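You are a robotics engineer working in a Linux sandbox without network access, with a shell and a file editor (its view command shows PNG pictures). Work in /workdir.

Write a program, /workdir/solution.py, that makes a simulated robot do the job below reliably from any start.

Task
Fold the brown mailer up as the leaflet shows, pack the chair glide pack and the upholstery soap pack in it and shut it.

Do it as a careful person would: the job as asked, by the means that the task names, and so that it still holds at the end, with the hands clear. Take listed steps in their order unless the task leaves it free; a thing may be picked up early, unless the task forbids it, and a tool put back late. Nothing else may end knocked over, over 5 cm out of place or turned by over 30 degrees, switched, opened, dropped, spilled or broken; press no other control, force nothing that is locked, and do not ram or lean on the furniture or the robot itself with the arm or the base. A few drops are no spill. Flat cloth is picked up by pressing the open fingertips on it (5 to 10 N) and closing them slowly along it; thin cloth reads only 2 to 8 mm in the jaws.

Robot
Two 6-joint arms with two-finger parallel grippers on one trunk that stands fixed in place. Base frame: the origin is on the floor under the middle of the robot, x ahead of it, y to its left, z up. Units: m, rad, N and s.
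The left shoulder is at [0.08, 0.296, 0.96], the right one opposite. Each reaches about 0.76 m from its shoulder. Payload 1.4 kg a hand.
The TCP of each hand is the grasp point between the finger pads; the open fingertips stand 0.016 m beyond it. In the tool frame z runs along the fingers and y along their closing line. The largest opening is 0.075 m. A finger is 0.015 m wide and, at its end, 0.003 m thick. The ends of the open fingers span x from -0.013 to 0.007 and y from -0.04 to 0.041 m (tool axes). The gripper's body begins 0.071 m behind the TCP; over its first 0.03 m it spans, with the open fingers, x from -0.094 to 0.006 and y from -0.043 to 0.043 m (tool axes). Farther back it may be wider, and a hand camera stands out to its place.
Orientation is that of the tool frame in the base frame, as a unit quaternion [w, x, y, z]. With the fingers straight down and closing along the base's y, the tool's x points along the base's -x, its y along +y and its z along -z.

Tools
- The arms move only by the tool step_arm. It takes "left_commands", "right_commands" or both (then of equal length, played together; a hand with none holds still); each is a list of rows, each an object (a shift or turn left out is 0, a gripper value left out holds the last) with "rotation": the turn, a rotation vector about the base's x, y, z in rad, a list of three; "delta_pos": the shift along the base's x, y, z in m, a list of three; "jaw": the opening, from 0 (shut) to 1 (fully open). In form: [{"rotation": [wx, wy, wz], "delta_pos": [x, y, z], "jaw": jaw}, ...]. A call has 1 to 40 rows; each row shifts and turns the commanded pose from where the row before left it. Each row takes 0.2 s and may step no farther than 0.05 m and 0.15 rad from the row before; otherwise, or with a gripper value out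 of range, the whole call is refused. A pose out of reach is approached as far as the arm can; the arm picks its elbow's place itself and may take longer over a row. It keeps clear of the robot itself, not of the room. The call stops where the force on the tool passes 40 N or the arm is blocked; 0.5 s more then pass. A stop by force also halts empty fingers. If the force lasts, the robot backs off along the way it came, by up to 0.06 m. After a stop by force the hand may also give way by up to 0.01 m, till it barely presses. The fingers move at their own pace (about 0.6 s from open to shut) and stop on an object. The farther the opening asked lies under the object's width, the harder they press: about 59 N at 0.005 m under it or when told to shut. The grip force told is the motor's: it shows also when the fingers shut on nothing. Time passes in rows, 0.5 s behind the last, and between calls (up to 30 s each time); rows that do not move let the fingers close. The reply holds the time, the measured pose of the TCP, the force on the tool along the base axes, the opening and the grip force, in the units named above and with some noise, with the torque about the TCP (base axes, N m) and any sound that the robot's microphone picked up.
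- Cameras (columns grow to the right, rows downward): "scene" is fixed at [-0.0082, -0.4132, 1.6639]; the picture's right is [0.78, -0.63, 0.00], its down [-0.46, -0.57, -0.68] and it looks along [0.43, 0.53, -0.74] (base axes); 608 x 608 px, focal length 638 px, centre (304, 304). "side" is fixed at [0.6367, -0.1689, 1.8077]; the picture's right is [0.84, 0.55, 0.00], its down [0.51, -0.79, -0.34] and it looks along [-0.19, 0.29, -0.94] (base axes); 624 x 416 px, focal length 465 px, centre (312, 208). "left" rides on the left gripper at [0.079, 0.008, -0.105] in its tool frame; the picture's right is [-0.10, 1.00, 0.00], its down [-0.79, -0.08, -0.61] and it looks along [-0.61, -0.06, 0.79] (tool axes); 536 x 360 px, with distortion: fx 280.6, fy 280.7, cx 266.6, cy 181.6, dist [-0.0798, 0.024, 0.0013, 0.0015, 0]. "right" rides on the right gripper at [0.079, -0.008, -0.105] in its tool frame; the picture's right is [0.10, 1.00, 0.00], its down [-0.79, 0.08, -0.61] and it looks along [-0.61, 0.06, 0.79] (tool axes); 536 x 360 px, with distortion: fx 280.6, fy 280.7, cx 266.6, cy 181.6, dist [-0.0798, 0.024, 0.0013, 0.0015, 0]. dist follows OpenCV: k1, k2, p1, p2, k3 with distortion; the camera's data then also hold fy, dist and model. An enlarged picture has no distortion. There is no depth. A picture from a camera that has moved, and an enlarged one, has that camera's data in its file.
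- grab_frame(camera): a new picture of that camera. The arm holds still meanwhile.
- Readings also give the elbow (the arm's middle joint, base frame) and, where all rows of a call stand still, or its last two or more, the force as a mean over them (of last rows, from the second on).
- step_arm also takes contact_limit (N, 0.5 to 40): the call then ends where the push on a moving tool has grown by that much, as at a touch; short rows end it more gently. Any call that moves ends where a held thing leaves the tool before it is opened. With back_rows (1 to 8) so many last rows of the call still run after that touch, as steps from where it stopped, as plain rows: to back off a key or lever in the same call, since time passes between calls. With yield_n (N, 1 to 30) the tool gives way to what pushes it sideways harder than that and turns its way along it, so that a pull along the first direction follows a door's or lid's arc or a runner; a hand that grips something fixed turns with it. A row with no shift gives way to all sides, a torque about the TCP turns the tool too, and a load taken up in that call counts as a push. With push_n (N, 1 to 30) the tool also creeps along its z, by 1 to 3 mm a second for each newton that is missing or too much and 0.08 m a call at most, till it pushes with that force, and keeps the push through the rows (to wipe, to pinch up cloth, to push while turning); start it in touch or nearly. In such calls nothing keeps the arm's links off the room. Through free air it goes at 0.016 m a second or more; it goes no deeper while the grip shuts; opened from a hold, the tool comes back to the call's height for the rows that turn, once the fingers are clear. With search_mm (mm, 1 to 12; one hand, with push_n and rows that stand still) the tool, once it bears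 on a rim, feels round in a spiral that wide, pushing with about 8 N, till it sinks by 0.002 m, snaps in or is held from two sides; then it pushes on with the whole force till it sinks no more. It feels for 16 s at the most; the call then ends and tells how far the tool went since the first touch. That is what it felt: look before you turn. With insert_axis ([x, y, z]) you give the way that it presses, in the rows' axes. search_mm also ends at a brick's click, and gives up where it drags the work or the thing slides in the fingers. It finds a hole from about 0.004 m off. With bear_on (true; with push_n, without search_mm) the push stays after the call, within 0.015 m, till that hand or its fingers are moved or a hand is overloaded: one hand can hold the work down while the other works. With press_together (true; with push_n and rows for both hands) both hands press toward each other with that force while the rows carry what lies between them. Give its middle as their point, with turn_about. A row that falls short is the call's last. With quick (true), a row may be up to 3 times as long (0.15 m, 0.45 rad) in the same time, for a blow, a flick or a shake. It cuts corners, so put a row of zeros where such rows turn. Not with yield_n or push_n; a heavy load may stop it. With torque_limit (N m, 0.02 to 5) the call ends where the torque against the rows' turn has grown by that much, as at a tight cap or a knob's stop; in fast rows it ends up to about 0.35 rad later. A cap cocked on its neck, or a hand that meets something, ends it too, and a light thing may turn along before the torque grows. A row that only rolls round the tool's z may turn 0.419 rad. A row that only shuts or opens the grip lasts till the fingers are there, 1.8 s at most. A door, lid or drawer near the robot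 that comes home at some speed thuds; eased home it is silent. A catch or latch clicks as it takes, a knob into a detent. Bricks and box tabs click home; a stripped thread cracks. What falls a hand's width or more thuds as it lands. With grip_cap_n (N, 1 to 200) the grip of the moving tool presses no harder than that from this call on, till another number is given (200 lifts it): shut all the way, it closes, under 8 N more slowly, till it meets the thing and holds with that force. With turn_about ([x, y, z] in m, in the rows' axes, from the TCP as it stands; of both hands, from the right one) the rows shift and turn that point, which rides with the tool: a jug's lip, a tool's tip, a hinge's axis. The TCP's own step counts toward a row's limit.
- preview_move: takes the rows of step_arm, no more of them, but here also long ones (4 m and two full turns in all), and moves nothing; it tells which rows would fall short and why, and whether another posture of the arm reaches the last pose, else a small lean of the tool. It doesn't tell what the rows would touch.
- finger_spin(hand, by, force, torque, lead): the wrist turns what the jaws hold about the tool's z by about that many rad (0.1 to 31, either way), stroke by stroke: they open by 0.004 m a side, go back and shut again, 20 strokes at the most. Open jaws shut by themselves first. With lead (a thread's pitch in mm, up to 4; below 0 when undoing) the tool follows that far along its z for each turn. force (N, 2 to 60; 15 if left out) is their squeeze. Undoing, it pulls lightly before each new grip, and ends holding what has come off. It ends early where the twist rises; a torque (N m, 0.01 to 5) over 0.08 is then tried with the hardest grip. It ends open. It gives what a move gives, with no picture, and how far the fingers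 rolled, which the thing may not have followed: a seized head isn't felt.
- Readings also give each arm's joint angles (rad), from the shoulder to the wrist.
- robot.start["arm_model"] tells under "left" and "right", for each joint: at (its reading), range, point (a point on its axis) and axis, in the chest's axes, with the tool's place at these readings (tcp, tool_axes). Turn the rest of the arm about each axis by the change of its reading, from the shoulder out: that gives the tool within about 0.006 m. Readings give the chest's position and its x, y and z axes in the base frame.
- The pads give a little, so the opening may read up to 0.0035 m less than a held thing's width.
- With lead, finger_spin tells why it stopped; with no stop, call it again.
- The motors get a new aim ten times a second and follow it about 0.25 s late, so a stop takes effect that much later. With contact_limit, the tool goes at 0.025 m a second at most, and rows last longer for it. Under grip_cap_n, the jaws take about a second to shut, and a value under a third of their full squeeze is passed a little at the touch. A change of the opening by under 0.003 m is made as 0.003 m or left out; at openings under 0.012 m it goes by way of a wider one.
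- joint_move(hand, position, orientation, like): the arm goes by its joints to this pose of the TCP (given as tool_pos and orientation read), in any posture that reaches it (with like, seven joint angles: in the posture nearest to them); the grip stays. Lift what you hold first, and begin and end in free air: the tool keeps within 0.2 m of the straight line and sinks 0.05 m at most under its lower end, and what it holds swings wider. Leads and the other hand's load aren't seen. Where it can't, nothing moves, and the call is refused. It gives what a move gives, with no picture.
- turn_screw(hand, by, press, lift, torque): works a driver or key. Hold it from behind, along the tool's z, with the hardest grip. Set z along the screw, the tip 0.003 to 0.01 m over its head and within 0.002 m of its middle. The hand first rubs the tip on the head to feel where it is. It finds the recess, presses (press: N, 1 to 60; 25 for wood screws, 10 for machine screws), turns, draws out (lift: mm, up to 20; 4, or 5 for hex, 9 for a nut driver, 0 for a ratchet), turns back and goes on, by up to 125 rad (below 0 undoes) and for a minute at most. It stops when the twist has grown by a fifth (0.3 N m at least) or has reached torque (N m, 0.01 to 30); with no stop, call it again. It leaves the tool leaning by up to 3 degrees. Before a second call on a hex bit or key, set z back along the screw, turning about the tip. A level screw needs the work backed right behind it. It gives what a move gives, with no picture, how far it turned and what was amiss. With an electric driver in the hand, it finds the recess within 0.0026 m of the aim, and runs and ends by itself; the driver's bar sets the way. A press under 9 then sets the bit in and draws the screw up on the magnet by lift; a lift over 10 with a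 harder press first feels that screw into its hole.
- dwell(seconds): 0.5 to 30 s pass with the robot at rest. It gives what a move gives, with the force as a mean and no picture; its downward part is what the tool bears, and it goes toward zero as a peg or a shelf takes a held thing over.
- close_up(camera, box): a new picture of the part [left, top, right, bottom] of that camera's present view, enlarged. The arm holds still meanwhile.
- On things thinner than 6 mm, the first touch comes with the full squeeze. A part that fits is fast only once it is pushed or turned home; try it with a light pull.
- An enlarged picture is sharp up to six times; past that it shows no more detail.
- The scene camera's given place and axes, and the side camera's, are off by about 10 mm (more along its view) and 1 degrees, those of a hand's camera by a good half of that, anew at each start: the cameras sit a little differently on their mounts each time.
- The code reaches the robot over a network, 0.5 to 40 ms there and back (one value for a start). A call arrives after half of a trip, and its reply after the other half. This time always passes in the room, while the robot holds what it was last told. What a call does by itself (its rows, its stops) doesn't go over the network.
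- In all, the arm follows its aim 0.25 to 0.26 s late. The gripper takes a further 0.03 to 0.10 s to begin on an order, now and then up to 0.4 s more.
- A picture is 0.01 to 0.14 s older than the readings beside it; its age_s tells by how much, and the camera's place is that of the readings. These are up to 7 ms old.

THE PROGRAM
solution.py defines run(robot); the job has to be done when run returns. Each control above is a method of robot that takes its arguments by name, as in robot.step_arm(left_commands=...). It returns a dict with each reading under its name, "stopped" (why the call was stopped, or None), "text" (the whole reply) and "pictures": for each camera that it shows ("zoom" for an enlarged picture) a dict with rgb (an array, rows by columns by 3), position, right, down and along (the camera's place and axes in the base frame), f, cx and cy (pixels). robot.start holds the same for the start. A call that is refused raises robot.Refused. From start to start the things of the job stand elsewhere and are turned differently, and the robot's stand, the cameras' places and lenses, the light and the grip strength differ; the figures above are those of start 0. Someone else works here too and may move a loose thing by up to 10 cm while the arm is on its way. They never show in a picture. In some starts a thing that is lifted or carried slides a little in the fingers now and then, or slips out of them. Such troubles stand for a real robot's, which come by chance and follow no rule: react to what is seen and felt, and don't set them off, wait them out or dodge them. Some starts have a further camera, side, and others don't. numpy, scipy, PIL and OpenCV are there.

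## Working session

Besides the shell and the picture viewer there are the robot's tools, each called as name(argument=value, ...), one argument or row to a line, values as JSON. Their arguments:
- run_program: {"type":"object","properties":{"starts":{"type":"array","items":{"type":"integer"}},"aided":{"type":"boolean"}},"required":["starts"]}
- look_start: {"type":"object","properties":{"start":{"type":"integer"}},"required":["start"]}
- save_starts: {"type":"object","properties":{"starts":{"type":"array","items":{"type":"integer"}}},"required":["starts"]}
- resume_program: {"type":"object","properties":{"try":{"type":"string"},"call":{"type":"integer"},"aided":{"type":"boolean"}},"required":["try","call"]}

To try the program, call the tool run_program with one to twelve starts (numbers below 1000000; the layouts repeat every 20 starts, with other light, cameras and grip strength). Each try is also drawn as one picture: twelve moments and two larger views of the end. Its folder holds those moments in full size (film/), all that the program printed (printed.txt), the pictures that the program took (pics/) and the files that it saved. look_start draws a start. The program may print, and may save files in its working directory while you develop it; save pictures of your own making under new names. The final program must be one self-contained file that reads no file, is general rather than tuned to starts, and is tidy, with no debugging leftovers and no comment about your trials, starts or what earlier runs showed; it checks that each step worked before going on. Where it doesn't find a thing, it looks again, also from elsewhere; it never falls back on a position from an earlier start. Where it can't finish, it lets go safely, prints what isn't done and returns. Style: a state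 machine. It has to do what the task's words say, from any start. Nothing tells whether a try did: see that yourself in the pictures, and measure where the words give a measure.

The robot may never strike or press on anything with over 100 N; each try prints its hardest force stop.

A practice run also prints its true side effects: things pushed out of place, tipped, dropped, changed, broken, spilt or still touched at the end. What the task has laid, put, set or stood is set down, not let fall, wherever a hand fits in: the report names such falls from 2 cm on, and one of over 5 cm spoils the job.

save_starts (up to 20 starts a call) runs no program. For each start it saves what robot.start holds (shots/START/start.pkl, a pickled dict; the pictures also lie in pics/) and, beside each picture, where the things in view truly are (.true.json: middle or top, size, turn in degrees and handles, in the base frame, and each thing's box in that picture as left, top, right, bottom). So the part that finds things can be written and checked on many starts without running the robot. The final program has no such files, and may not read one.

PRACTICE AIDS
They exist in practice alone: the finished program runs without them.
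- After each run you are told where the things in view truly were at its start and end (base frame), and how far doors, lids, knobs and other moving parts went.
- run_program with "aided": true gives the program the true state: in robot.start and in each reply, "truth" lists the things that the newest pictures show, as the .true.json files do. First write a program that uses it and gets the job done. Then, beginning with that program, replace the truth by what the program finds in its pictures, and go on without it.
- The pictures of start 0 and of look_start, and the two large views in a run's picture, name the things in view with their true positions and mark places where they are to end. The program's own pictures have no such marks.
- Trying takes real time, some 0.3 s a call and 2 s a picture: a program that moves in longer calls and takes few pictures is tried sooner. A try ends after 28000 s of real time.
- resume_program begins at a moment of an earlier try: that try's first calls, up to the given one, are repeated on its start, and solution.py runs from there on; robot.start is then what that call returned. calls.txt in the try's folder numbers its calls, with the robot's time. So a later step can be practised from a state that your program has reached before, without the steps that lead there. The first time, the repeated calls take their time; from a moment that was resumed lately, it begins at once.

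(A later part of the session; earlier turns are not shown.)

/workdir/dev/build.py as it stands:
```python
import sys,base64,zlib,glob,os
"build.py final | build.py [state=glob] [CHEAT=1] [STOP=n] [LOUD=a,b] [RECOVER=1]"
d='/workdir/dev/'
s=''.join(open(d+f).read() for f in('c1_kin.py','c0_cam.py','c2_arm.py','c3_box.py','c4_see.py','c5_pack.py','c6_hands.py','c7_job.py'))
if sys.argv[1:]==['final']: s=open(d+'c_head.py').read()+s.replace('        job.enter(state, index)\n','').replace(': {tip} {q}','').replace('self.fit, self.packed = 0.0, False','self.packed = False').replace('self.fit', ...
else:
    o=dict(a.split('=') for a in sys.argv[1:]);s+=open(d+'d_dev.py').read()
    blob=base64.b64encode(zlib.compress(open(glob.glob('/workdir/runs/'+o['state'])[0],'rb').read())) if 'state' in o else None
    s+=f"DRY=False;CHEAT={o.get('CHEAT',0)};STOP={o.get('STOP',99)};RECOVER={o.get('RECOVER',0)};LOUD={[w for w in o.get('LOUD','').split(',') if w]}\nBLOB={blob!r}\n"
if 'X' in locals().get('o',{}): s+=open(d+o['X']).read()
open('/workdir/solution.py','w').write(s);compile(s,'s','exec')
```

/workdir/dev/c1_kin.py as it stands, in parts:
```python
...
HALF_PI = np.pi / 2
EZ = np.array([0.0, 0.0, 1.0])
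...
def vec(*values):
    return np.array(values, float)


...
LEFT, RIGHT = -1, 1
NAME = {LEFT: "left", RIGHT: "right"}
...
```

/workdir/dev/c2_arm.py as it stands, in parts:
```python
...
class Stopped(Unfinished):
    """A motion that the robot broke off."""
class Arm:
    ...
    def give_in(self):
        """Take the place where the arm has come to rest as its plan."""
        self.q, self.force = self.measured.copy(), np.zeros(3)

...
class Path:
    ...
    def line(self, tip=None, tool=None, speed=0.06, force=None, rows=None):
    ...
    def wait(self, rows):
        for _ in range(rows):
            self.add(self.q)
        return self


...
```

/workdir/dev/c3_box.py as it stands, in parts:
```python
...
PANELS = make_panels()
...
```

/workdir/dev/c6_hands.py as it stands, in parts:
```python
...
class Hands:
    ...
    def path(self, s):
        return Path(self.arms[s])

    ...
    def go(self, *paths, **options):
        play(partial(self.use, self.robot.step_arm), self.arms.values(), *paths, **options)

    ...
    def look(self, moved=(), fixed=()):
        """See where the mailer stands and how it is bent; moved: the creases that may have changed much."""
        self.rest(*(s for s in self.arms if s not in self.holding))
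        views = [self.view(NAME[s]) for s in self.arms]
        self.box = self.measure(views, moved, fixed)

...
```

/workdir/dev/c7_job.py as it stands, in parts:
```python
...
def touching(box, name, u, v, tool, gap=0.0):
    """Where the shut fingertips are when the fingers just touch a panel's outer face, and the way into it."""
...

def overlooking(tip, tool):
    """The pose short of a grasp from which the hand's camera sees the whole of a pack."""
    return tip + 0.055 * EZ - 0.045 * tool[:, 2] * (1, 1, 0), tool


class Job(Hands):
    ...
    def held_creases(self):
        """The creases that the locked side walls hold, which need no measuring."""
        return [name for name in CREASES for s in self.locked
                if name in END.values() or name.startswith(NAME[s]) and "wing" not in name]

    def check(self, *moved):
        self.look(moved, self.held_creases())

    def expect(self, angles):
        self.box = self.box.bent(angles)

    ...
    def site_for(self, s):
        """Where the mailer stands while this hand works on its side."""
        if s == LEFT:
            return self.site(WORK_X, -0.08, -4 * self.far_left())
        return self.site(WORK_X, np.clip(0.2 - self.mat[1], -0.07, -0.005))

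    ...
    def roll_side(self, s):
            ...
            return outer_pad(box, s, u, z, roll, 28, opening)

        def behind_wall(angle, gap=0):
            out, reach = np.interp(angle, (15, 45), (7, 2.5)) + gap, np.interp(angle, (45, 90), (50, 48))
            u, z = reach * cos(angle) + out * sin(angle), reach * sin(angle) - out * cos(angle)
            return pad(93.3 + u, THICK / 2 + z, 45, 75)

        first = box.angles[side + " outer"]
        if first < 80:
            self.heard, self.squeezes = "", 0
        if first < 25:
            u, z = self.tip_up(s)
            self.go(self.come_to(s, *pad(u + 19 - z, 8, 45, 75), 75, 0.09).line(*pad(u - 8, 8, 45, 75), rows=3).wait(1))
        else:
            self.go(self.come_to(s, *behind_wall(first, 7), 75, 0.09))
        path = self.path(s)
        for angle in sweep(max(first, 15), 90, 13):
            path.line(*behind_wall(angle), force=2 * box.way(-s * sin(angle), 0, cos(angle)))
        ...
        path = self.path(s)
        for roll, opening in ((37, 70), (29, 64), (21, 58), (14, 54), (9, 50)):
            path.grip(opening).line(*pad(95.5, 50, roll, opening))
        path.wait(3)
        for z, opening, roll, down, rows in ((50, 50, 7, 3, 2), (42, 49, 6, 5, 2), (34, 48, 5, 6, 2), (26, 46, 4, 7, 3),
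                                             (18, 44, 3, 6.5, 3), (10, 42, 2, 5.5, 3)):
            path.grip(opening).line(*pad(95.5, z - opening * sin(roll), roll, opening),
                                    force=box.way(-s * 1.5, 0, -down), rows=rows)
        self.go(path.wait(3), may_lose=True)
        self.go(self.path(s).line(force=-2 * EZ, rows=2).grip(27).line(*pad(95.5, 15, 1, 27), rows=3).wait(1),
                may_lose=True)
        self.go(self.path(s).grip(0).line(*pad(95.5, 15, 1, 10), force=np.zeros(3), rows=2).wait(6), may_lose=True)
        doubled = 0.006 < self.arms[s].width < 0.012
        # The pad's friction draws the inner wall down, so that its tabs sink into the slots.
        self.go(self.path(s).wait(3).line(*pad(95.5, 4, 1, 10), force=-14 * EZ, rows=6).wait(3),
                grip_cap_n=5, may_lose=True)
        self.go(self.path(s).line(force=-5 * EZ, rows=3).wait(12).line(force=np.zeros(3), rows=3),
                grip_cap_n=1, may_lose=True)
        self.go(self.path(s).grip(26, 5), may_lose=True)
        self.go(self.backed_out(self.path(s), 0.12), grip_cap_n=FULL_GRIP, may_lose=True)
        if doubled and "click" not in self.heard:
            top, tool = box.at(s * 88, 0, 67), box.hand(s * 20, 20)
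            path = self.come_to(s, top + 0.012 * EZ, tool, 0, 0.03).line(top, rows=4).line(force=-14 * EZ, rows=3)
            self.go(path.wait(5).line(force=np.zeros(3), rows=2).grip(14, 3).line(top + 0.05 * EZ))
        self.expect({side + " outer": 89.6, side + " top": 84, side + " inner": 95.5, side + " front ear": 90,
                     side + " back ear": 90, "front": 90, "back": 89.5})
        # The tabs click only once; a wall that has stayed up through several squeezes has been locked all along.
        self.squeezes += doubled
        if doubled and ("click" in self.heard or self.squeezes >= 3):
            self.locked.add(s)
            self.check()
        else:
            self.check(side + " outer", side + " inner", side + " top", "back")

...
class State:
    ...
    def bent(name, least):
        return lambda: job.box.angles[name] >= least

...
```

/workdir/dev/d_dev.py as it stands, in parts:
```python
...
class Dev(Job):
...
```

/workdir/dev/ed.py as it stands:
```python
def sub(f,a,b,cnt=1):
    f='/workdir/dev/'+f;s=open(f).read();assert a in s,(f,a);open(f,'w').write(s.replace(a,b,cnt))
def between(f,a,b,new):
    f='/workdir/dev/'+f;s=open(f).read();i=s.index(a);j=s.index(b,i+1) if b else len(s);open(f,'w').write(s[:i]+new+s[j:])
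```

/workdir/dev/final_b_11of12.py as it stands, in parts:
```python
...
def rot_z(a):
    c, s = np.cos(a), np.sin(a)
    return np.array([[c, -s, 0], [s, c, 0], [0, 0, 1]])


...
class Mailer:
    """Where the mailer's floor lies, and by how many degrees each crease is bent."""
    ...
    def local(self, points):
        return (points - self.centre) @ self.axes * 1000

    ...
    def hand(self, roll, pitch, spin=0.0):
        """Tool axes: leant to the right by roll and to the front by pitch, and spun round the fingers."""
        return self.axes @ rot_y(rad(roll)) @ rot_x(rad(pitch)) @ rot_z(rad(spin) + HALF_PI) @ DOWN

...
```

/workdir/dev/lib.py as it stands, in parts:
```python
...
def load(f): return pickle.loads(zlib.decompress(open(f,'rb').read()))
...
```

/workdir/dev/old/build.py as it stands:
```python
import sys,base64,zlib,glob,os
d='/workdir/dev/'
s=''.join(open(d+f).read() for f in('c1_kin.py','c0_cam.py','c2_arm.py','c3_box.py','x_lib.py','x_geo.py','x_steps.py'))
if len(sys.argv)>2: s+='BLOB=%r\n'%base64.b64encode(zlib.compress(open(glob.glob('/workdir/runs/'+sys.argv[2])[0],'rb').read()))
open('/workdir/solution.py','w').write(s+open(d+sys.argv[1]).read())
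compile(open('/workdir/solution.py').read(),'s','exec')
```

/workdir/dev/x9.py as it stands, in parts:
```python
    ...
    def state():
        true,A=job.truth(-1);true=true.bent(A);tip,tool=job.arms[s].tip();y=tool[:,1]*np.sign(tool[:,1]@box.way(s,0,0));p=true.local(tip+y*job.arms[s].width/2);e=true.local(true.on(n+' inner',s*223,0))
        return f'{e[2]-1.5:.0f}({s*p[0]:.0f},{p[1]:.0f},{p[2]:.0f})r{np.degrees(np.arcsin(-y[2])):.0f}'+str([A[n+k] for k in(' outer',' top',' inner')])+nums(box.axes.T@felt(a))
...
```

```bash
cd /workdir/dev; python3 build.py; python3 - <<'E'
from lib import *
print(PANELS['right inner'][:3], PANELS['right inner'][3].tolist()); print(PANELS['right top'][:3])
box=Mailer(vec(.425,.224,.74),rot_z(-HALF_PI))
s=RIGHT
for u in (205,210):
  for first in (40,44,48,52,56):
    tool=box.hand(s*np.interp(first-4,(50,100,160),(24,10,8)),25)
    tip,inw=touching(box.bent({'right top':first-4,'right inner':0}),'right inner',s*u,0,tool,8)
    tip2,inw=touching(box.bent({'right top':first,'right inner':0}),'right inner',s*u,0,tool,0)
    print(u,first,box.local(tip).round(1),box.local(tip2).round(1))
E
grep -h -A1 "fold the right front ear" ../runs/131_start*/log.txt | grep look | cut -c1-120;grep -h -A1 "fold the left front ear" ../runs/131_start*/log.txt | grep look | cut -c1-120
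```

```text
('right top', array([163.2,   0. ,   1.5]), array([1., 0., 0.])) [[163.2, -53.6], [223.0, -50.6], [223.0, 50.6], [163.2, 53.6]]
('right outer', array([156.3,   0. ,   1.5]), array([1., 0., 0.]))
205 40 [213.6  -0.    5.5] [205.5  -0.   18.6]
205 44 [210.7  -0.   12.5] [203.4  -0.   22.9]
205 48 [208.9  -0.   17.1] [199.9  -0.   27.8]
205 52 [205.8  -0.   22.4] [197.   -0.   31.5]
205 56 [203.4  -0.   26.5] [193.1  -0.   35.4]
210 40 [214.1  -0.   13.3] [206.5  -0.   25.3]
210 44 [211.6  -0.   19.1] [204.1  -0.   29.3]
210 48 [209.7  -0.   23.5] [201.4  -0.   33.1]
210 52 [207.4  -0.   27.8] [197.5  -0.   37.4]
210 56 [203.9  -0.   32.5] [194.3  -0.   40.6]
  look43 308/378 moved(-0,0)y0.1 rfe=101 | err(-1,-2)y0.7 rfe:98
  look43 284/335 moved(-1,-1)y-0.2 rfe=98 | err(0,-1)y-0.2 rfe:96
  look43 287/335 moved(1,-0)y-0.3 rfe=98 rt=47 ri=-3 | err(1,-2)y-0.7 rfe:96
  look43 327/375 moved(-0,0)y-0.1 rfe=98 | err(1,-0)y-0.3 rfe:96
  look43 312/365 moved(-1,1)y-0.1 rfe=102 | err(-0,-1)y-0.4 rfe:102
  look43 294/358 moved(-0,-0)y-0.3 rfe=99 | err(-0,-1)y-0.2 rfe:96 ri:1
  look43 304/348 moved(-0,-0)y-0.2 rfe=99 | err(-0,-0)y0.7 rfe:98 ri:1
  look44 280/329 moved(-0,-1)y-0.2 rfe=102 | err(1,-3)y-0.2 rfe:100 ri:1
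  look43 308/360 moved(-1,-0)y-0.1 rfe=98 | err(-0,-0)y-0.0 rfe:96 ri:1
  look43 322/380 moved(-1,-0)y-0.0 rfe=98 rt=51 ri=-5 | err(-1,-0)y0.2 rfe:96 ri:1
  look44 281/339 moved(-1,-0)y-0.1 rfe=98 | err(-0,-1)y0.5 rfe:94
  look43 297/340 moved(-0,0)y-0.4 rfe=105 rt=66 ri=-14 | err(1,-0)y0.5 rfe:102 rt:51 ri:3
```

```bash
cd /workdir/dev; grep -n "def joints_near" -A22 c2_arm.py; export OMP_NUM_THREADS=1; sed -i 's/np.clip(0.2 - self.mat\[1\], -0.07, -0.005)/np.clip(0.2 - self.mat[1], -0.05, -0.005)/' c7_job.py;  python3 build.py; (FLAP=48 python3 dry2.py 14 26 10 110 210 310 & FLAP=48 python3 dry2.py 14 26 17 117 217 0; wait)
```

```text
119:    def joints_near(self, tip, tool):
120-        """The joint readings for a pose; at the edge of its reach the hand leans a little."""
121-        axes = [unit(np.cross(-tool[:, 2], arm_root(self.hand) - tip))]
122-        for lean in np.arange(0, 15, 1.5):
123-            q = max((self.joints_for(tip, turn(rad(lean) * axis) @ tool) for axis in axes), key=joint_margin)
124-            if joint_margin(q) > 0:
125-                return q
126-            axes[1:] = [*tool.T, *-tool.T]
127-        raise Unfinished(f"a place is out of the {self.hand} hand's reach: {tip} {q}")
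128-
129-    def lag_terms(self, torque=0.0):
130-        gravity = gravity_torques(self.hand, self.q)
131-        return np.column_stack([self.way, self.way * np.abs(torque - gravity), gravity, np.ones(6)])
132-
133-    def settle(self, before):
134-        """Learn from a motion through free air that began at these joint angles."""
135-        if self.q[2] < STRETCHED:
136-            return
137-        missed_by = np.linalg.norm(self.tip()[0] - self.tip(planned=True)[0])
138-        if self.astray or missed_by > 0.008 or np.abs(self.q - self.measured).max() > 0.03:
139-            self.told = chain(self.hand, self.aim - self.q + self.measured)[2:]
140-            self.astray = False
141-            return
0 17 [0.434 0.294] 996 s [16] r:tray=13 [18] r:tray=22 [19] r:tray=29 | [18]roll_s:1702:r=2 [18]roll_s:1705:r=2
turn upholstery soap pack
0 10 [0.486 0.294] 1017 s [16] r:tray=13 [18] r:tray=22 [19] r:tray=35 [20] r:tray=15 | [18]roll_s:1702:r=2 [18]roll_s:1705:r=2
1 17 [0.434 0.294] 993 s [16] r:tray=13 [18] r:tray=22 [19] r:tray=29 | [18]roll_s:1702:r=2 [18]roll_s:1705:r=2
1 10 [0.486 0.294] 1002 s [16] r:tray=13 [18] r:tray=22 [19] r:tray=35 [20] r:tray=30 | 
2 10 [0.486 0.294] 1000 s [16] r:tray=13 [18] r:tray=22 [19] r:tray=35 [20] r:tray=30 | [18]roll_s:1702:r=2 [18]roll_s:1705:r=2
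2 17 [0.434 0.294] 993 s [16] r:tray=13 [18] r:tray=22 [19] r:tray=29 | [18]roll_s:1702:r=2 [18]roll_s:1705:r=2
3 10 [0.486 0.294] 1000 s [16] r:tray=13 [18] r:tray=22 [19] r:tray=35 [20] r:tray=30 | [18]roll_s:1702:r=2 [18]roll_s:1705:r=2
0 0 [0.434 0.246] 991 s [16] r:tray=16 [18] r:tray=26 [19] r:tray=29 | 
```

```bash
cd /workdir/dev; sed -i 's/np.clip(0.2 - self.mat\[1\], -0.05, -0.005)/np.clip(0.2 - self.mat[1], -0.058, -0.005)/' c7_job.py; grep -n "def give_in" -A10 c2_arm.py; grep -n "class Stopped" -B3 -A3 c*.py | head -20; cat > x11.py <<'E'

_go=Dev.go
def go2(s,*paths,**k):
    _go(s,*paths,**k)
    if s.state.startswith('lock') and not getattr(s,'injected',0) and k.get('may_lose') and len(paths)==1 and paths[0].arm.jaw==0 and .006<paths[0].arm.width<.012:
        s.injected=1;print('  INJECT heard:',s.heard)
        for a in s.arms.values(): a.give_in()
        raise Stopped('injected')
Dev.go=go2
Dev.squeezes=0
E
python3 build.py state='131_start130/194.state' STOP=19 RECOVER=1 X=x11.py
```

```text
151:    def give_in(self):
152-        """Take the place where the arm has come to rest as its plan."""
153-        self.q, self.force = self.measured.copy(), np.zeros(3)
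154-
155-    def advance(self, q, jaw, force):
156-        """The pose to tell the arm so that its joints go on to q and it pushes with that force."""
157-        self.way = np.clip(self.way + (q - self.q) / 0.0015, -1, 1)
158-        self.q, self.jaw, self.force = q, jaw, force
159-        points, axes, p, tool = chain(self.hand, q)
160-        levers = np.cross(axes, p + tool @ TIP - points)
161-        torque = levers @ force
c2_arm.py-42-    """A step that cannot be done or did not work."""
c2_arm.py-43-
c2_arm.py-44-
c2_arm.py:45:class Stopped(Unfinished):
c2_arm.py-46-    """A motion that the robot broke off."""
c2_arm.py-47-
c2_arm.py-48-
```

resume_program(
  try="runs/131_start130",
  call=194,
  aided=true,
)

```text
start 130: the program ran to its end; ended at 877 s after 75 calls; force stops 0; side effects: mailer front is still touched; picture: runs/136_start130/film.png
truly, at the start (base frame, m): brown mailer middle [0.357, 0.26, 0.741], turned -91.0 degrees; chair glide pack middle [0.608, -0.143, 0.749], turned 125.0 degrees; brown mailer inside top [0.361, 0.26, 0.743], turned -91.0 degrees; upholstery soap pack middle [0.599, -0.032, 0.749], turned 128.0 degrees; brown mailer front wall middle [0.269, 0.261, 0.741], turned to 0.0 degrees (shut 90.0, open 0.0); brown mailer right front ear middle [0.269, 0.146, 0.741], turned to -0.0 degrees (shut 90.0, open 0.0); brown mailer right outer wall middle [0.355, 0.135, 0.741], turned to -0.0 degrees (shut 90.0, open 0.0); brown mailer left front ear middle [0.271, 0.376, 0.741], turned to -0.0 degrees (shut 90.0, open 0.0); brown mailer back wall middle [0.445, 0.259, 0.741], turned to -0.0 degrees (shut 90.0, open 0.0); brown mailer left outer wall middle [0.358, 0.385, 0.741], turned to -0.0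 degrees (shut 90.0, open 0.0); brown mailer right wall top middle [0.355, 0.1, 0.741], turned to 0.0 degrees (shut 90.0, open 0.0); brown mailer right back ear middle [0.442, 0.144, 0.741], turned to 0.0 degrees (shut 90.0, open 0.0); brown mailer left wall top middle [0.358, 0.42, 0.741], turned to 0.0 degrees (shut 90.0, open 0.0); brown mailer left back ear middle [0.444, 0.374, 0.741], turned to 0.0 degrees (shut 90.0, open 0.0); brown mailer right inner wall middle [0.355, 0.066, 0.741], turned to 0.0 degrees (shut 90.0, open 0.0); brown mailer left inner wall middle [0.359, 0.454, 0.741], turned to 0.0 degrees (shut 90.0, open 0.0)
truly, at the end (base frame, m): brown mailer middle [0.426, 0.24, 0.741], turned -89.0 degrees; chair glide pack middle [0.608, -0.143, 0.749], turned 125.0 degrees; brown mailer inside top [0.43, 0.24, 0.743], turned -89.0 degrees; upholstery soap pack middle [0.599, -0.032, 0.749], turned 128.0 degrees; brown mailer left front ear middle [0.394, 0.33, 0.771], turned to 89.5 degrees (shut 90.0, open 0.0); brown mailer left inner wall middle [0.425, 0.327, 0.774], turned to 97.1 degrees (shut 90.0, open 0.0); brown mailer front wall middle [0.37, 0.239, 0.773], turned to 90.8 degrees (shut 90.0, open 0.0); brown mailer left outer wall middle [0.425, 0.334, 0.773], turned to 89.6 degrees (shut 90.0, open 0.0); brown mailer left wall top middle [0.425, 0.33, 0.805], turned to 82.2 degrees (shut 90.0, open 0.0); brown mailer left back ear middle [0.457, 0.331, 0.772], turned to 89.5 degrees (shut 90.0, open 0.0); brown mailer right lid wing middle [0.487, 0.136, 0.86], turned to -0.5 degrees (shut 90.0, open 0.0); brown mailer back wall middle [0.483, 0.241, 0.773], turned to 89.5 degrees (shut 90.0, open 0.0); brown mailer right wall top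 middle [0.428, 0.15, 0.805], turned to 86.4 degrees (shut 90.0, open 0.0); brown mailer left lid wing middle [0.484, 0.346, 0.86], turned to 0.0 degrees (shut 90.0, open 0.0); brown mailer lid middle [0.485, 0.241, 0.859], turned to -1.4 degrees (shut 90.0, open 0.0); brown mailer right front ear middle [0.397, 0.15, 0.771], turned to 89.5 degrees (shut 90.0, open 0.0)
truly, parts that move: brown mailer front wall turns from 90 (shut) to 0 (open) degrees: 0 at the start, 0 to 91.2 on the way, 90.8 at the end; brown mailer right front ear turns from 90 (shut) to 0 (open) degrees: -0 at the start, -0 to 167 on the way, 89.5 at the end; brown mailer right outer wall turns from 90 (shut) to 0 (open) degrees: -0 at the start, -0 to 90.5 on the way, 89.6 at the end; brown mailer left front ear turns from 90 (shut) to 0 (open) degrees: -0 at the start, -0 to 167.2 on the way, 89.5 at the end; brown mailer back wall turns from 90 (shut) to 0 (open) degrees: -0 at the start, -0.8 to 140.7 on the way, 89.5 at the end; brown mailer left outer wall turns from 90 (shut) to 0 (open) degrees: -0 at the start, -3.6 to 89.9 on the way, 89.6 at the end; brown mailer right wall top turns from 90 (shut) to 0 (open) degrees: 0 at the start, 0 to 156.9 on the way, 86.4 at the end; brown mailer right back ear turns from 90 (shut) to 0 (open) degrees: 0 at the start, -9.6 to 163 on the way, 89.5 at the end
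[14] fold the right back ear call 194 t0
  look40 515/583 moved(1,-6)y-0.2 rt=50 ri=2 | err(-0,0)y0.9 
  pinch 2.2 (-1,2,1)
  look41 296/331 moved(1,3)y1.3 rt=58 ri=-6 | err(1,-1)y0.3 rt:52 ri:3
  look42 294/334 moved(0,-0)y-0.4 rbe=100 rw=1 | err(1,-0)y0.9 rw:-0 rt:51 ri:3
[15] fold the right front ear call 214 t678
  look43 284/329 moved(-1,0)y-0.4 rfe=101 | err(0,-0)y0.5 rfe:100 rt:51 ri:3
[16] fold the right flap call 222 t711
  look44 291/322 moved(-0,0)y0.1 rt=122 ri=-22 | err(1,-0)y0.6 rt:94 ri:4
[18] lock the right wall call 230 t743
  INJECT heard: 
lock the right wall: injected
  heard click, click
  look45 502/603 moved(2,-3)y-1.4 L=-0 T=4 rfe=84 rbe=82 rw=-0 ro=91 rt=109 ri=-41 lw=0 | err(1,0)y0.4 rfe:90 rbe:90 rw:-0 ro:90 rt:85 ri:94 lw:0
[16] fold the right flap call 248 t798
  pinch 2.2 (-1,1,0)
  look46 228/261 moved(-1,3)y1.7  | err(0,-0)y0.7 rt:85
  look47 226/276 moved(-0,-0)y-0.2 rt=4 ri=-48 | err(0,-0)y0.5 rfe:90 rt:85
[16] fold the right flap call 262 t844
  look48 229/274 moved(1,-1)y-0.1 rt=6 | err(-0,0)y0.4 rfe:90 rt:86
RESULT ['fold the right flap', 'stand the back wall up for the right wall', 'lock the right wall', 'pack the chair glide pack', 'pack the upholstery soap pack', 'fold the left wing', 'fold the tuck flap', 'fold the right wing', 'shut the lid', 'press the lid home']
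end L:-1 T:-0 rw:-0 lw:0
calls 269 t877 real 342
```

```bash
cd /workdir/dev; python3 - <<'E'
from ed import *
sub('c7_job.py','''def overlooking(tip, tool):''','''def doubled_wall(s):
    """The angles of the creases round a side wall that is doubled over its ears."""
    angles = {"outer": 89.6, "top": 84, "inner": 95.5, "front ear": 90, "back ear": 90}
    return {"front": 90, "back": 89.5, **{f"{NAME[s]} {name}": angle for name, angle in angles.items()}}


def overlooking(tip, tool):''')
sub('c7_job.py','''    def check(self, *moved):
        self.look(moved, self.held_creases())
''','''    def stands(self, s):
        """Tell whether a side wall stays up by itself, as it does only when it is doubled over its ears."""
        return self.box.angles[NAME[s] + " outer"] >= 80

    def check(self, *moved):
        self.look(moved, self.held_creases())
        for s in filter(self.stands, self.arms):
            self.expect(doubled_wall(s))
''')
sub('c7_job.py','''        if first < 80:
            self.heard, self.squeezes''','''        if not self.stands(s):
            self.heard, self.squeezes''')
sub('c7_job.py','''        self.expect({side + " outer": 89.6, side + " top": 84, side + " inner": 95.5, side + " front ear": 90,
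                     side + " back ear": 90, "front": 90, "back": 89.5})
''','')
sub('c7_job.py','''        self.go(path.wait(3), may_lose=True)
        self.go(self.path(s).line(force=-2 * EZ''','''        self.go(path.wait(3), may_lose=True)
        self.expect(doubled_wall(s))
        self.go(self.path(s).line(force=-2 * EZ''')
E
sed -n '/def roll_side/,/# Packing/p' c7_job.py; ls ../runs/136_start130/*.state; head -3 ../runs/136_start130/calls.txt; tail -2 ../runs/136_start130/calls.txt; python3 - <<'E'
import pickle
from lib import *
for n in (230,248): d=pickle.load(open(f'/workdir/runs/136_start130/{n}.state','rb'));print(d['T']['white tray']['centre'],d['fresh']['white tray'])
E
python3 build.py state='136_start130/230.state' STOP=19 RECOVER=1 X=x11.py
```

```text
    def roll_side(self, s):
        """Raise a side wall over its ears, roll the inner wall down inside, and squeeze till the tabs lock."""
        self.hold_front(-s)
        box, side = self.box, NAME[s]
        held, force = self.arms[-s].tip(planned=True), self.arms[-s].force

        def pad(u, z, roll, opening):
            return outer_pad(box, s, u, z, roll, 28, opening)

        def behind_wall(angle, gap=0):
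            out, reach = np.interp(angle, (15, 45), (7, 2.5)) + gap, np.interp(angle, (45, 90), (50, 48))
            u, z = reach * cos(angle) + out * sin(angle), reach * sin(angle) - out * cos(angle)
            return pad(93.3 + u, THICK / 2 + z, 45, 75)

        first = box.angles[side + " outer"]
        if not self.stands(s):
            self.heard, self.squeezes = "", 0
        if first < 25:
            u, z = self.tip_up(s)
            self.go(self.come_to(s, *pad(u + 19 - z, 8, 45, 75), 75, 0.09).line(*pad(u - 8, 8, 45, 75), rows=3).wait(1))
        else:
            self.go(self.come_to(s, *behind_wall(first, 7), 75, 0.09))
        path = self.path(s)
        for angle in sweep(max(first, 15), 90, 13):
            path.line(*behind_wall(angle), force=2 * box.way(-s * sin(angle), 0, cos(angle)))
        self.go(path.wait(2), self.path(-s).wait(3).line(*held, force=force, rows=4), may_lose=True)
        if np.linalg.norm(self.arms[s].tip()[0] - path.tip) > 0.022:
            raise Unfinished(f"the {side} wall does not rise")
        path = self.path(s)
        for roll, opening in ((37, 70), (29, 64), (21, 58), (14, 54), (9, 50)):
            path.grip(opening).line(*pad(95.5, 50, roll, opening))
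        path.wait(3)
        for z, opening, roll, down, rows in ((50, 50, 7, 3, 2), (42, 49, 6, 5, 2), (34, 48, 5, 6, 2), (26, 46, 4, 7, 3),
                                             (18, 44, 3, 6.5, 3), (10, 42, 2, 5.5, 3)):
            path.grip(opening).line(*pad(95.5, z - opening * sin(roll), roll, opening),
                                    force=box.way(-s * 1.5, 0, -down), rows=rows)
        self.go(path.wait(3), may_lose=True)
        self.expect(doubled_wall(s))
        self.go(self.path(s).line(force=-2 * EZ, rows=2).grip(27).line(*pad(95.5, 15, 1, 27), rows=3).wait(1),
                may_lose=True)
        self.go(self.path(s).grip(0).line(*pad(95.5, 15, 1, 10), force=np.zeros(3), rows=2).wait(6), may_lose=True)
        doubled = 0.006 < self.arms[s].width < 0.012
        # The pad's friction draws the inner wall down, so that its tabs sink into the slots.
        self.go(self.path(s).wait(3).line(*pad(95.5, 4, 1, 10), force=-14 * EZ, rows=6).wait(3),
                grip_cap_n=5, may_lose=True)
        self.go(self.path(s).line(force=-5 * EZ, rows=3).wait(12).line(force=np.zeros(3), rows=3),
                grip_cap_n=1, may_lose=True)
        self.go(self.path(s).grip(26, 5), may_lose=True)
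        self.go(self.backed_out(self.path(s), 0.12), grip_cap_n=FULL_GRIP, may_lose=True)
        if doubled and "click" not in self.heard:
            top, tool = box.at(s * 88, 0, 67), box.hand(s * 20, 20)
            path = self.come_to(s, top + 0.012 * EZ, tool, 0, 0.03).line(top, rows=4).line(force=-14 * EZ, rows=3)
            self.go(path.wait(5).line(force=np.zeros(3), rows=2).grip(14, 3).line(top + 0.05 * EZ))
        # The tabs click only once; a wall that has stayed up through several squeezes has been locked all along.
        self.squeezes += doubled
        if doubled and ("click" in self.heard or self.squeezes >= 3):
            self.locked.add(s)
            self.check()
        else:
            self.check(side + " outer", side + " inner", side + " top", "back")

    # Packing
../runs/136_start130/214.state
../runs/136_start130/222.state
../runs/136_start130/230.state
../runs/136_start130/248.state
../runs/136_start130/262.state
1 4.5 s step_arm
2 4.6 s grab_frame
3 10.3 s step_arm
268 876.7 s grab_frame
269 876.8 s grab_frame
[0.385, -0.085, 0.752] 223
[0.385, -0.085, 0.752] 244
```

resume_program(
  try="runs/136_start130",
  call=230,
  aided=true,
)

```text
start 130: the program ran to its end; ended at 850 s after 38 calls; force stops 0; side effects: mailer front is still touched; picture: runs/137_start130/film.png
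truly, at the start (base frame, m): brown mailer middle [0.357, 0.26, 0.741], turned -91.0 degrees; chair glide pack middle [0.608, -0.143, 0.749], turned 125.0 degrees; brown mailer inside top [0.361, 0.26, 0.743], turned -91.0 degrees; upholstery soap pack middle [0.599, -0.032, 0.749], turned 128.0 degrees; brown mailer front wall middle [0.269, 0.261, 0.741], turned to 0.0 degrees (shut 90.0, open 0.0); brown mailer right front ear middle [0.269, 0.146, 0.741], turned to -0.0 degrees (shut 90.0, open 0.0); brown mailer right outer wall middle [0.355, 0.135, 0.741], turned to -0.0 degrees (shut 90.0, open 0.0); brown mailer left front ear middle [0.271, 0.376, 0.741], turned to -0.0 degrees (shut 90.0, open 0.0); brown mailer back wall middle [0.445, 0.259, 0.741], turned to -0.0 degrees (shut 90.0, open 0.0); brown mailer left outer wall middle [0.358, 0.385, 0.741], turned to -0.0 degrees (shut 90.0, open 0.0); brown mailer right wall top middle [0.355, 0.1, 0.741], turned to 0.0 degrees (shut 90.0, open 0.0); brown mailer right back ear middle [0.442, 0.144, 0.741], turned to 0.0 degrees (shut 90.0, open 0.0); brown mailer left wall top middle [0.358, 0.42, 0.741], turned to 0.0 degrees (shut 90.0, open 0.0); brown mailer left back ear middle [0.444, 0.374, 0.741], turned to 0.0 degrees (shut 90.0, open 0.0); brown mailer right inner wall middle [0.355, 0.066, 0.741], turned to 0.0 degrees (shut 90.0, open 0.0); brown mailer left inner wall middle [0.359, 0.454, 0.741], turned to 0.0 degrees (shut 90.0, open 0.0)
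truly, at the end (base frame, m): brown mailer middle [0.428, 0.245, 0.741], turned -88.0 degrees; chair glide pack middle [0.608, -0.143, 0.749], turned 125.0 degrees; brown mailer inside top [0.432, 0.245, 0.743], turned -88.0 degrees; upholstery soap pack middle [0.599, -0.032, 0.749], turned 128.0 degrees; brown mailer left inner wall middle [0.425, 0.332, 0.774], turned to 97.0 degrees (shut 90.0, open 0.0); brown mailer front wall middle [0.372, 0.243, 0.773], turned to 90.7 degrees (shut 90.0, open 0.0); brown mailer left outer wall middle [0.425, 0.339, 0.773], turned to 89.6 degrees (shut 90.0, open 0.0); brown mailer left wall top middle [0.425, 0.335, 0.805], turned to 82.2 degrees (shut 90.0, open 0.0); brown mailer left back ear middle [0.456, 0.336, 0.772], turned to 89.5 degrees (shut 90.0, open 0.0); brown mailer back wall middle [0.484, 0.247, 0.773], turned to 89.7 degrees (shut 90.0, open 0.0); brown mailer right lid wing middle [0.488, 0.142, 0.86], turned to -0.5 degrees (shut 90.0, open 0.0); brown mailer right wall top middle [0.43, 0.155, 0.805], turned to 86.3 degrees (shut 90.0, open 0.0); brown mailer left lid wing middle [0.481, 0.352, 0.86], turned to 0.0 degrees (shut 90.0, open 0.0); brown mailer lid middle [0.484, 0.247, 0.859], turned to 0.2 degrees (shut 90.0, open 0.0); brown mailer right inner wall middle [0.43, 0.159, 0.774], turned to 93.1 degrees (shut 90.0, open 0.0); brown mailer right outer wall middle [0.431, 0.152, 0.773], turned to 89.6 degrees (shut 90.0, open 0.0)
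truly, parts that move: brown mailer front wall turns from 90 (shut) to 0 (open) degrees: 0 at the start, 0 to 91.2 on the way, 90.7 at the end; brown mailer right front ear turns from 90 (shut) to 0 (open) degrees: -0 at the start, -0 to 167 on the way, 89.5 at the end; brown mailer right outer wall turns from 90 (shut) to 0 (open) degrees: -0 at the start, -0 to 90.5 on the way, 89.6 at the end; brown mailer left front ear turns from 90 (shut) to 0 (open) degrees: -0 at the start, -0 to -0 on the way, -0 at the end; brown mailer back wall turns from 90 (shut) to 0 (open) degrees: -0 at the start, -0 to 89.7 on the way, 89.7 at the end; brown mailer left outer wall turns from 90 (shut) to 0 (open) degrees: -0 at the start, -0 to 89.6 on the way, 89.6 at the end; brown mailer right wall top turns from 90 (shut) to 0 (open) degrees: 0 at the start, 0 to 156.9 on the way, 86.3 at the end; brown mailer right back ear turns from 90 (shut) to 0 (open) degrees: 0 at the start, -1 to 163 on the way, 89.5 at the end
[18] lock the right wall call 231 t744
  INJECT heard: 
lock the right wall: injected
  heard click, click
  look45 523/624 moved(2,1)y-0.2 L=-0 T=6 rfe=83 rbe=82 rw=-0 ro=92 rt=100 ri=87 lw=1 | err(0,-1)y0.5 L:0 rbe:90 rw:-0 ro:90 rt:83 ri:96 lw:0
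[18] lock the right wall call 249 t800
  pinch 2.2 (-0,1,0)
  look46 221/261 moved(-1,3)y1.7  | err(1,-1)y0.6 
  look47 208/268 moved(-4,0)y0.6  | err(-0,-1)y0.3 
HALT
end L:0 T:-0 rw:-0 lw:0
calls 268 t850 real 154
```

```bash
cd /workdir/dev && python3 build.py final && cp ../solution.py final_c.py && awk 'length>120{print FNR": "length}' ../solution.py; diff final_b.py final_c.py | grep -c '^[<>]'
```

```text
44
```

View /workdir/runs/132_start139/film.png

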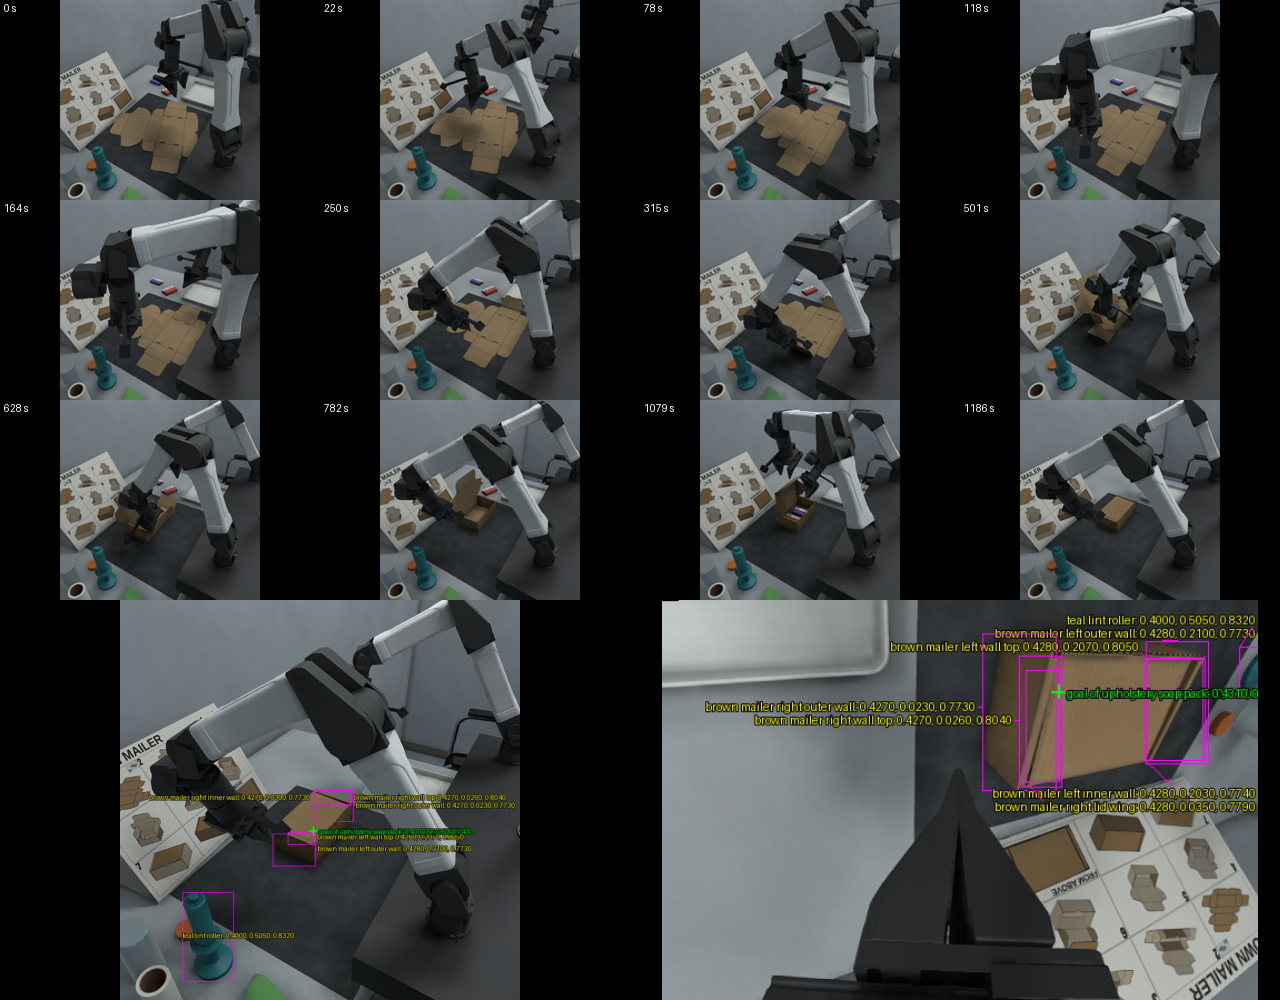

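run_program(
  starts=[143,144,145,146,147,148,149,150,157,158,155,152],
)

```text
start 143: the program ran to its end; ended at 1143 s after 358 calls; force stops 0; side effects: none; picture: runs/138_start143/film.png
truly, at the start (base frame, m): brown mailer middle [0.337, 0.144, 0.741], turned -59.0 degrees; chair glide pack middle [0.479, -0.332, 0.749], turned -25.0 degrees; brown mailer inside top [0.34, 0.146, 0.743], turned -59.0 degrees; upholstery soap pack middle [0.568, -0.197, 0.749], turned -113.0 degrees; green cloth middle [0.253, 0.477, 0.763], its own corners [[0.164, 0.504, 0.742], [0.249, 0.438, 0.741], [0.183, 0.431, 0.747], [0.345, 0.602, 0.745]], 22% lying open; sticky roll middle [0.4, 0.505, 0.79], turned -90.0 degrees; teal lint roller middle [0.4, 0.405, 0.832], turned -90.0 degrees; clear cover middle [0.485, 0.475, 0.8], turned -90.0 degrees; brown mailer left inner wall middle [0.235, 0.31, 0.741], turned to 0.0 degrees (shut 90.0, open 0.0); brown mailer left wall top middle [0.253, 0.28, 0.741], turned to 0.0 degrees (shut 90.0, open 0.0); brown mailer left back ear middle [0.351, 0.287, 0.741], turned to 0.0 degrees (shut 90.0, open 0.0); white tray middle [0.285, -0.285, 0.752], turned -90.0 degrees; brown mailer left outer wall middle [0.271, 0.251, 0.741], turned to -0.0 degrees (shut 90.0, open 0.0); brown mailer left lid wing middle [0.431, 0.325, 0.741], turned to 0.0 degrees (shut 90.0, open 0.0); click-on cap middle [0.49, 0.385, 0.746], turned -90.0 degrees; brown mailer left front ear middle [0.203, 0.197, 0.741], turned to -0.0 degrees (shut 90.0, open 0.0)
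truly, at the end (base frame, m): brown mailer middle [0.42, 0.022, 0.741], turned -87.0 degrees; chair glide pack middle [0.419, 0.06, 0.752], turned 5.0 degrees; brown mailer inside top [0.424, 0.023, 0.743], turned -87.0 degrees; upholstery soap pack middle [0.424, -0.002, 0.752], turned -177.0 degrees; brown mailer left wall top middle [0.415, 0.112, 0.805], turned to 86.4 degrees (shut 90.0, open 0.0); brown mailer right wall top middle [0.426, -0.068, 0.804], turned to 94.2 degrees (shut 90.0, open 0.0); brown mailer left outer wall middle [0.415, 0.116, 0.773], turned to 89.6 degrees (shut 90.0, open 0.0); brown mailer right outer wall middle [0.426, -0.071, 0.773], turned to 89.6 degrees (shut 90.0, open 0.0); brown mailer left front ear middle [0.384, 0.111, 0.772], turned to 89.5 degrees (shut 90.0, open 0.0); brown mailer right front ear middle [0.394, -0.069, 0.772], turned to 89.9 degrees (shut 90.0, open 0.0); brown mailer left inner wall middle [0.416, 0.109, 0.774], turned to 92.9 degrees (shut 90.0, open 0.0); brown mailer right lid wing middle [0.426, -0.06, 0.779], turned to 88.0 degrees (shut 90.0, open 0.0); brown mailer left lid wing middle [0.417, 0.103, 0.779], turned to 93.9 degrees (shut 90.0, open 0.0); brown mailer right inner wall middle [0.425, -0.064, 0.773], turned to 86.0 degrees (shut 90.0, open 0.0); brown mailer left back ear middle [0.446, 0.114, 0.771], turned to 89.5 degrees (shut 90.0, open 0.0); brown mailer right back ear middle [0.456, -0.066, 0.771], turned to 90.0 degrees (shut 90.0, open 0.0)
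truly, parts that move: brown mailer left inner wall turns from 90 (shut) to 0 (open) degrees: 0 at the start, 0 to 105.7 on the way, 92.9 at the end; brown mailer left wall top turns from 90 (shut) to 0 (open) degrees: 0 at the start, 0 to 156.8 on the way, 86.4 at the end; brown mailer left back ear turns from 90 (shut) to 0 (open) degrees: 0 at the start, -7.2 to 160.7 on the way, 89.5 at the end; brown mailer left outer wall turns from 90 (shut) to 0 (open) degrees: -0 at the start, -0.3 to 89.8 on the way, 89.6 at the end; brown mailer left lid wing turns from 90 (shut) to 0 (open) degrees: 0 at the start, 0 to 157.4 on the way, 93.9 at the end; brown mailer left front ear turns from 90 (shut) to 0 (open) degrees: -0 at the start, -0 to 161.8 on the way, 89.5 at the end; brown mailer right front ear turns from 90 (shut) to 0 (open) degrees: -0 at the start, -0 to 164.6 on the way, 89.9 at the end; brown mailer back wall turns from 90 (shut) to 0 (open) degrees: -0 at the start, -0.4 to 139.6 on the way, 91.1 at the end
The mailer is folded, packed and shut.

start 144: the program ran to its end; ended at 1133 s after 358 calls; force stops 0; side effects: none; picture: runs/138_start144/film.png
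truly, at the start (base frame, m): brown mailer middle [0.263, 0.28, 0.741], turned -92.0 degrees; chair glide pack middle [0.519, -0.231, 0.749], turned -118.0 degrees; brown mailer inside top [0.267, 0.28, 0.743], turned -92.0 degrees; upholstery soap pack middle [0.481, -0.055, 0.749], turned 78.0 degrees; brown mailer back wall middle [0.352, 0.276, 0.741], turned to -0.0 degrees (shut 90.0, open 0.0); brown mailer left back ear middle [0.355, 0.391, 0.741], turned to 0.0 degrees (shut 90.0, open 0.0); brown mailer left outer wall middle [0.269, 0.405, 0.741], turned to -0.0 degrees (shut 90.0, open 0.0); brown mailer lid middle [0.438, 0.273, 0.741], turned to -0.0 degrees (shut 90.0, open 0.0); brown mailer left lid wing middle [0.442, 0.378, 0.741], turned to 0.0 degrees (shut 90.0, open 0.0); brown mailer left wall top middle [0.27, 0.439, 0.741], turned to 0.0 degrees (shut 90.0, open 0.0); brown mailer right back ear middle [0.345, 0.161, 0.741], turned to 0.0 degrees (shut 90.0, open 0.0); brown mailer front wall middle [0.176, 0.283, 0.741], turned to 0.0 degrees (shut 90.0, open 0.0); brown mailer left inner wall middle [0.271, 0.474, 0.741], turned to 0.0 degrees (shut 90.0, open 0.0); brown mailer left front ear middle [0.182, 0.398, 0.741], turned to -0.0 degrees (shut 90.0, open 0.0); brown mailer right lid wing middle [0.434, 0.167, 0.741], turned to 0.0 degrees (shut 90.0, open 0.0); brown mailer right outer wall middle [0.258, 0.155, 0.741], turned to -0.0 degrees (shut 90.0, open 0.0)
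truly, at the end (base frame, m): brown mailer middle [0.425, 0.164, 0.741], turned -90.0 degrees; chair glide pack middle [0.423, 0.203, 0.752], turned -180.0 degrees; brown mailer inside top [0.429, 0.164, 0.743], turned -90.0 degrees; upholstery soap pack middle [0.427, 0.139, 0.752], turned 2.0 degrees; brown mailer right wall top middle [0.426, 0.074, 0.805], turned to 87.1 degrees (shut 90.0, open 0.0); brown mailer left wall top middle [0.424, 0.254, 0.805], turned to 83.6 degrees (shut 90.0, open 0.0); brown mailer right outer wall middle [0.426, 0.071, 0.773], turned to 89.6 degrees (shut 90.0, open 0.0); brown mailer left outer wall middle [0.424, 0.258, 0.773], turned to 89.6 degrees (shut 90.0, open 0.0); brown mailer right front ear middle [0.394, 0.074, 0.772], turned to 89.6 degrees (shut 90.0, open 0.0); brown mailer left front ear middle [0.392, 0.254, 0.772], turned to 89.5 degrees (shut 90.0, open 0.0); brown mailer left lid wing middle [0.425, 0.247, 0.779], turned to 89.1 degrees (shut 90.0, open 0.0); brown mailer right inner wall middle [0.425, 0.078, 0.774], turned to 92.2 degrees (shut 90.0, open 0.0); brown mailer right lid wing middle [0.426, 0.082, 0.779], turned to 90.6 degrees (shut 90.0, open 0.0); brown mailer left inner wall middle [0.424, 0.251, 0.774], turned to 95.7 degrees (shut 90.0, open 0.0); brown mailer right back ear middle [0.456, 0.074, 0.771], turned to 89.6 degrees (shut 90.0, open 0.0); brown mailer left back ear middle [0.455, 0.255, 0.771], turned to 89.5 degrees (shut 90.0, open 0.0)
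truly, parts that move: brown mailer back wall turns from 90 (shut) to 0 (open) degrees: -0 at the start, -0.5 to 139.9 on the way, 91.1 at the end; brown mailer left back ear turns from 90 (shut) to 0 (open) degrees: 0 at the start, -7.8 to 155.2 on the way, 89.5 at the end; brown mailer left outer wall turns from 90 (shut) to 0 (open) degrees: -0 at the start, -2.9 to 89.9 on the way, 89.6 at the end; brown mailer lid turns from 90 (shut) to 0 (open) degrees: -0 at the start, -13.2 to 91.3 on the way, 91.3 at the end; brown mailer left lid wing turns from 90 (shut) to 0 (open) degrees: 0 at the start, 0 to 152.9 on the way, 89.1 at the end; brown mailer left wall top turns from 90 (shut) to 0 (open) degrees: 0 at the start, 0 to 156.7 on the way, 83.6 at the end; brown mailer right back ear turns from 90 (shut) to 0 (open) degrees: 0 at the start, -7.8 to 164.4 on the way, 89.6 at the end; brown mailer front wall turns from 90 (shut) to 0 (open) degrees: 0 at the start, 0 to 90.5 on the way, 89.3 at the end
The mailer is folded, packed and shut.

start 145: the program ran to its end; ended at 1173 s after 365 calls; force stops 0; side effects: none; picture: runs/138_start145/film.png
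truly, at the start (base frame, m): brown mailer middle [0.247, 0.15, 0.742], turned -70.0 degrees; chair glide pack middle [0.492, -0.227, 0.749], turned 79.0 degrees; brown mailer inside top [0.25, 0.152, 0.743], turned -70.0 degrees; upholstery soap pack middle [0.689, -0.065, 0.749], turned -140.0 degrees; brown mailer back wall middle [0.329, 0.181, 0.742], turned to -0.0 degrees (shut 90.0, open 0.0); brown mailer left back ear middle [0.289, 0.288, 0.742], turned to 0.0 degrees (shut 90.0, open 0.0); brown mailer left outer wall middle [0.204, 0.268, 0.742], turned to -0.0 degrees (shut 90.0, open 0.0); brown mailer lid middle [0.41, 0.21, 0.742], turned to 0.0 degrees (shut 90.0, open 0.0); brown mailer right back ear middle [0.367, 0.072, 0.741], turned to 0.0 degrees (shut 90.0, open 0.0); brown mailer front wall middle [0.164, 0.12, 0.742], turned to -0.0 degrees (shut 90.0, open 0.0); brown mailer right outer wall middle [0.289, 0.033, 0.742], turned to 0.0 degrees (shut 90.0, open 0.0); brown mailer left wall top middle [0.192, 0.301, 0.741], turned to 0.0 degrees (shut 90.0, open 0.0); brown mailer left lid wing middle [0.375, 0.309, 0.742], turned to 0.1 degrees (shut 90.0, open 0.0); brown mailer left front ear middle [0.126, 0.229, 0.742], turned to -0.0 degrees (shut 90.0, open 0.0); brown mailer right lid wing middle [0.447, 0.111, 0.742], turned to 0.0 degrees (shut 90.0, open 0.0); brown mailer right wall top middle [0.301, 0.0, 0.742], turned to -0.0 degrees (shut 90.0, open 0.0)
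truly, at the end (base frame, m): brown mailer middle [0.432, 0.123, 0.741], turned -89.0 degrees; chair glide pack middle [0.436, 0.17, 0.752], turned 5.0 degrees; brown mailer inside top [0.436, 0.123, 0.743], turned -89.0 degrees; upholstery soap pack middle [0.428, 0.097, 0.752], turned -179.0 degrees; brown mailer left wall top middle [0.43, 0.213, 0.805], turned to 86.2 degrees (shut 90.0, open 0.0); brown mailer right wall top middle [0.434, 0.032, 0.805], turned to 84.2 degrees (shut 90.0, open 0.0); brown mailer left outer wall middle [0.43, 0.216, 0.773], turned to 89.6 degrees (shut 90.0, open 0.0); brown mailer right outer wall middle [0.434, 0.029, 0.773], turned to 89.6 degrees (shut 90.0, open 0.0); brown mailer left lid wing middle [0.431, 0.205, 0.779], turned to 89.1 degrees (shut 90.0, open 0.0); brown mailer left inner wall middle [0.43, 0.209, 0.774], turned to 93.2 degrees (shut 90.0, open 0.0); brown mailer right front ear middle [0.402, 0.032, 0.772], turned to 90.0 degrees (shut 90.0, open 0.0); brown mailer right lid wing middle [0.435, 0.04, 0.779], turned to 89.1 degrees (shut 90.0, open 0.0); brown mailer right inner wall middle [0.434, 0.036, 0.774], turned to 95.1 degrees (shut 90.0, open 0.0); brown mailer left back ear middle [0.461, 0.213, 0.771], turned to 89.5 degrees (shut 90.0, open 0.0); brown mailer right back ear middle [0.465, 0.033, 0.771], turned to 90.1 degrees (shut 90.0, open 0.0); teal lint roller middle [0.4, 0.505, 0.832], turned -90.0 degrees
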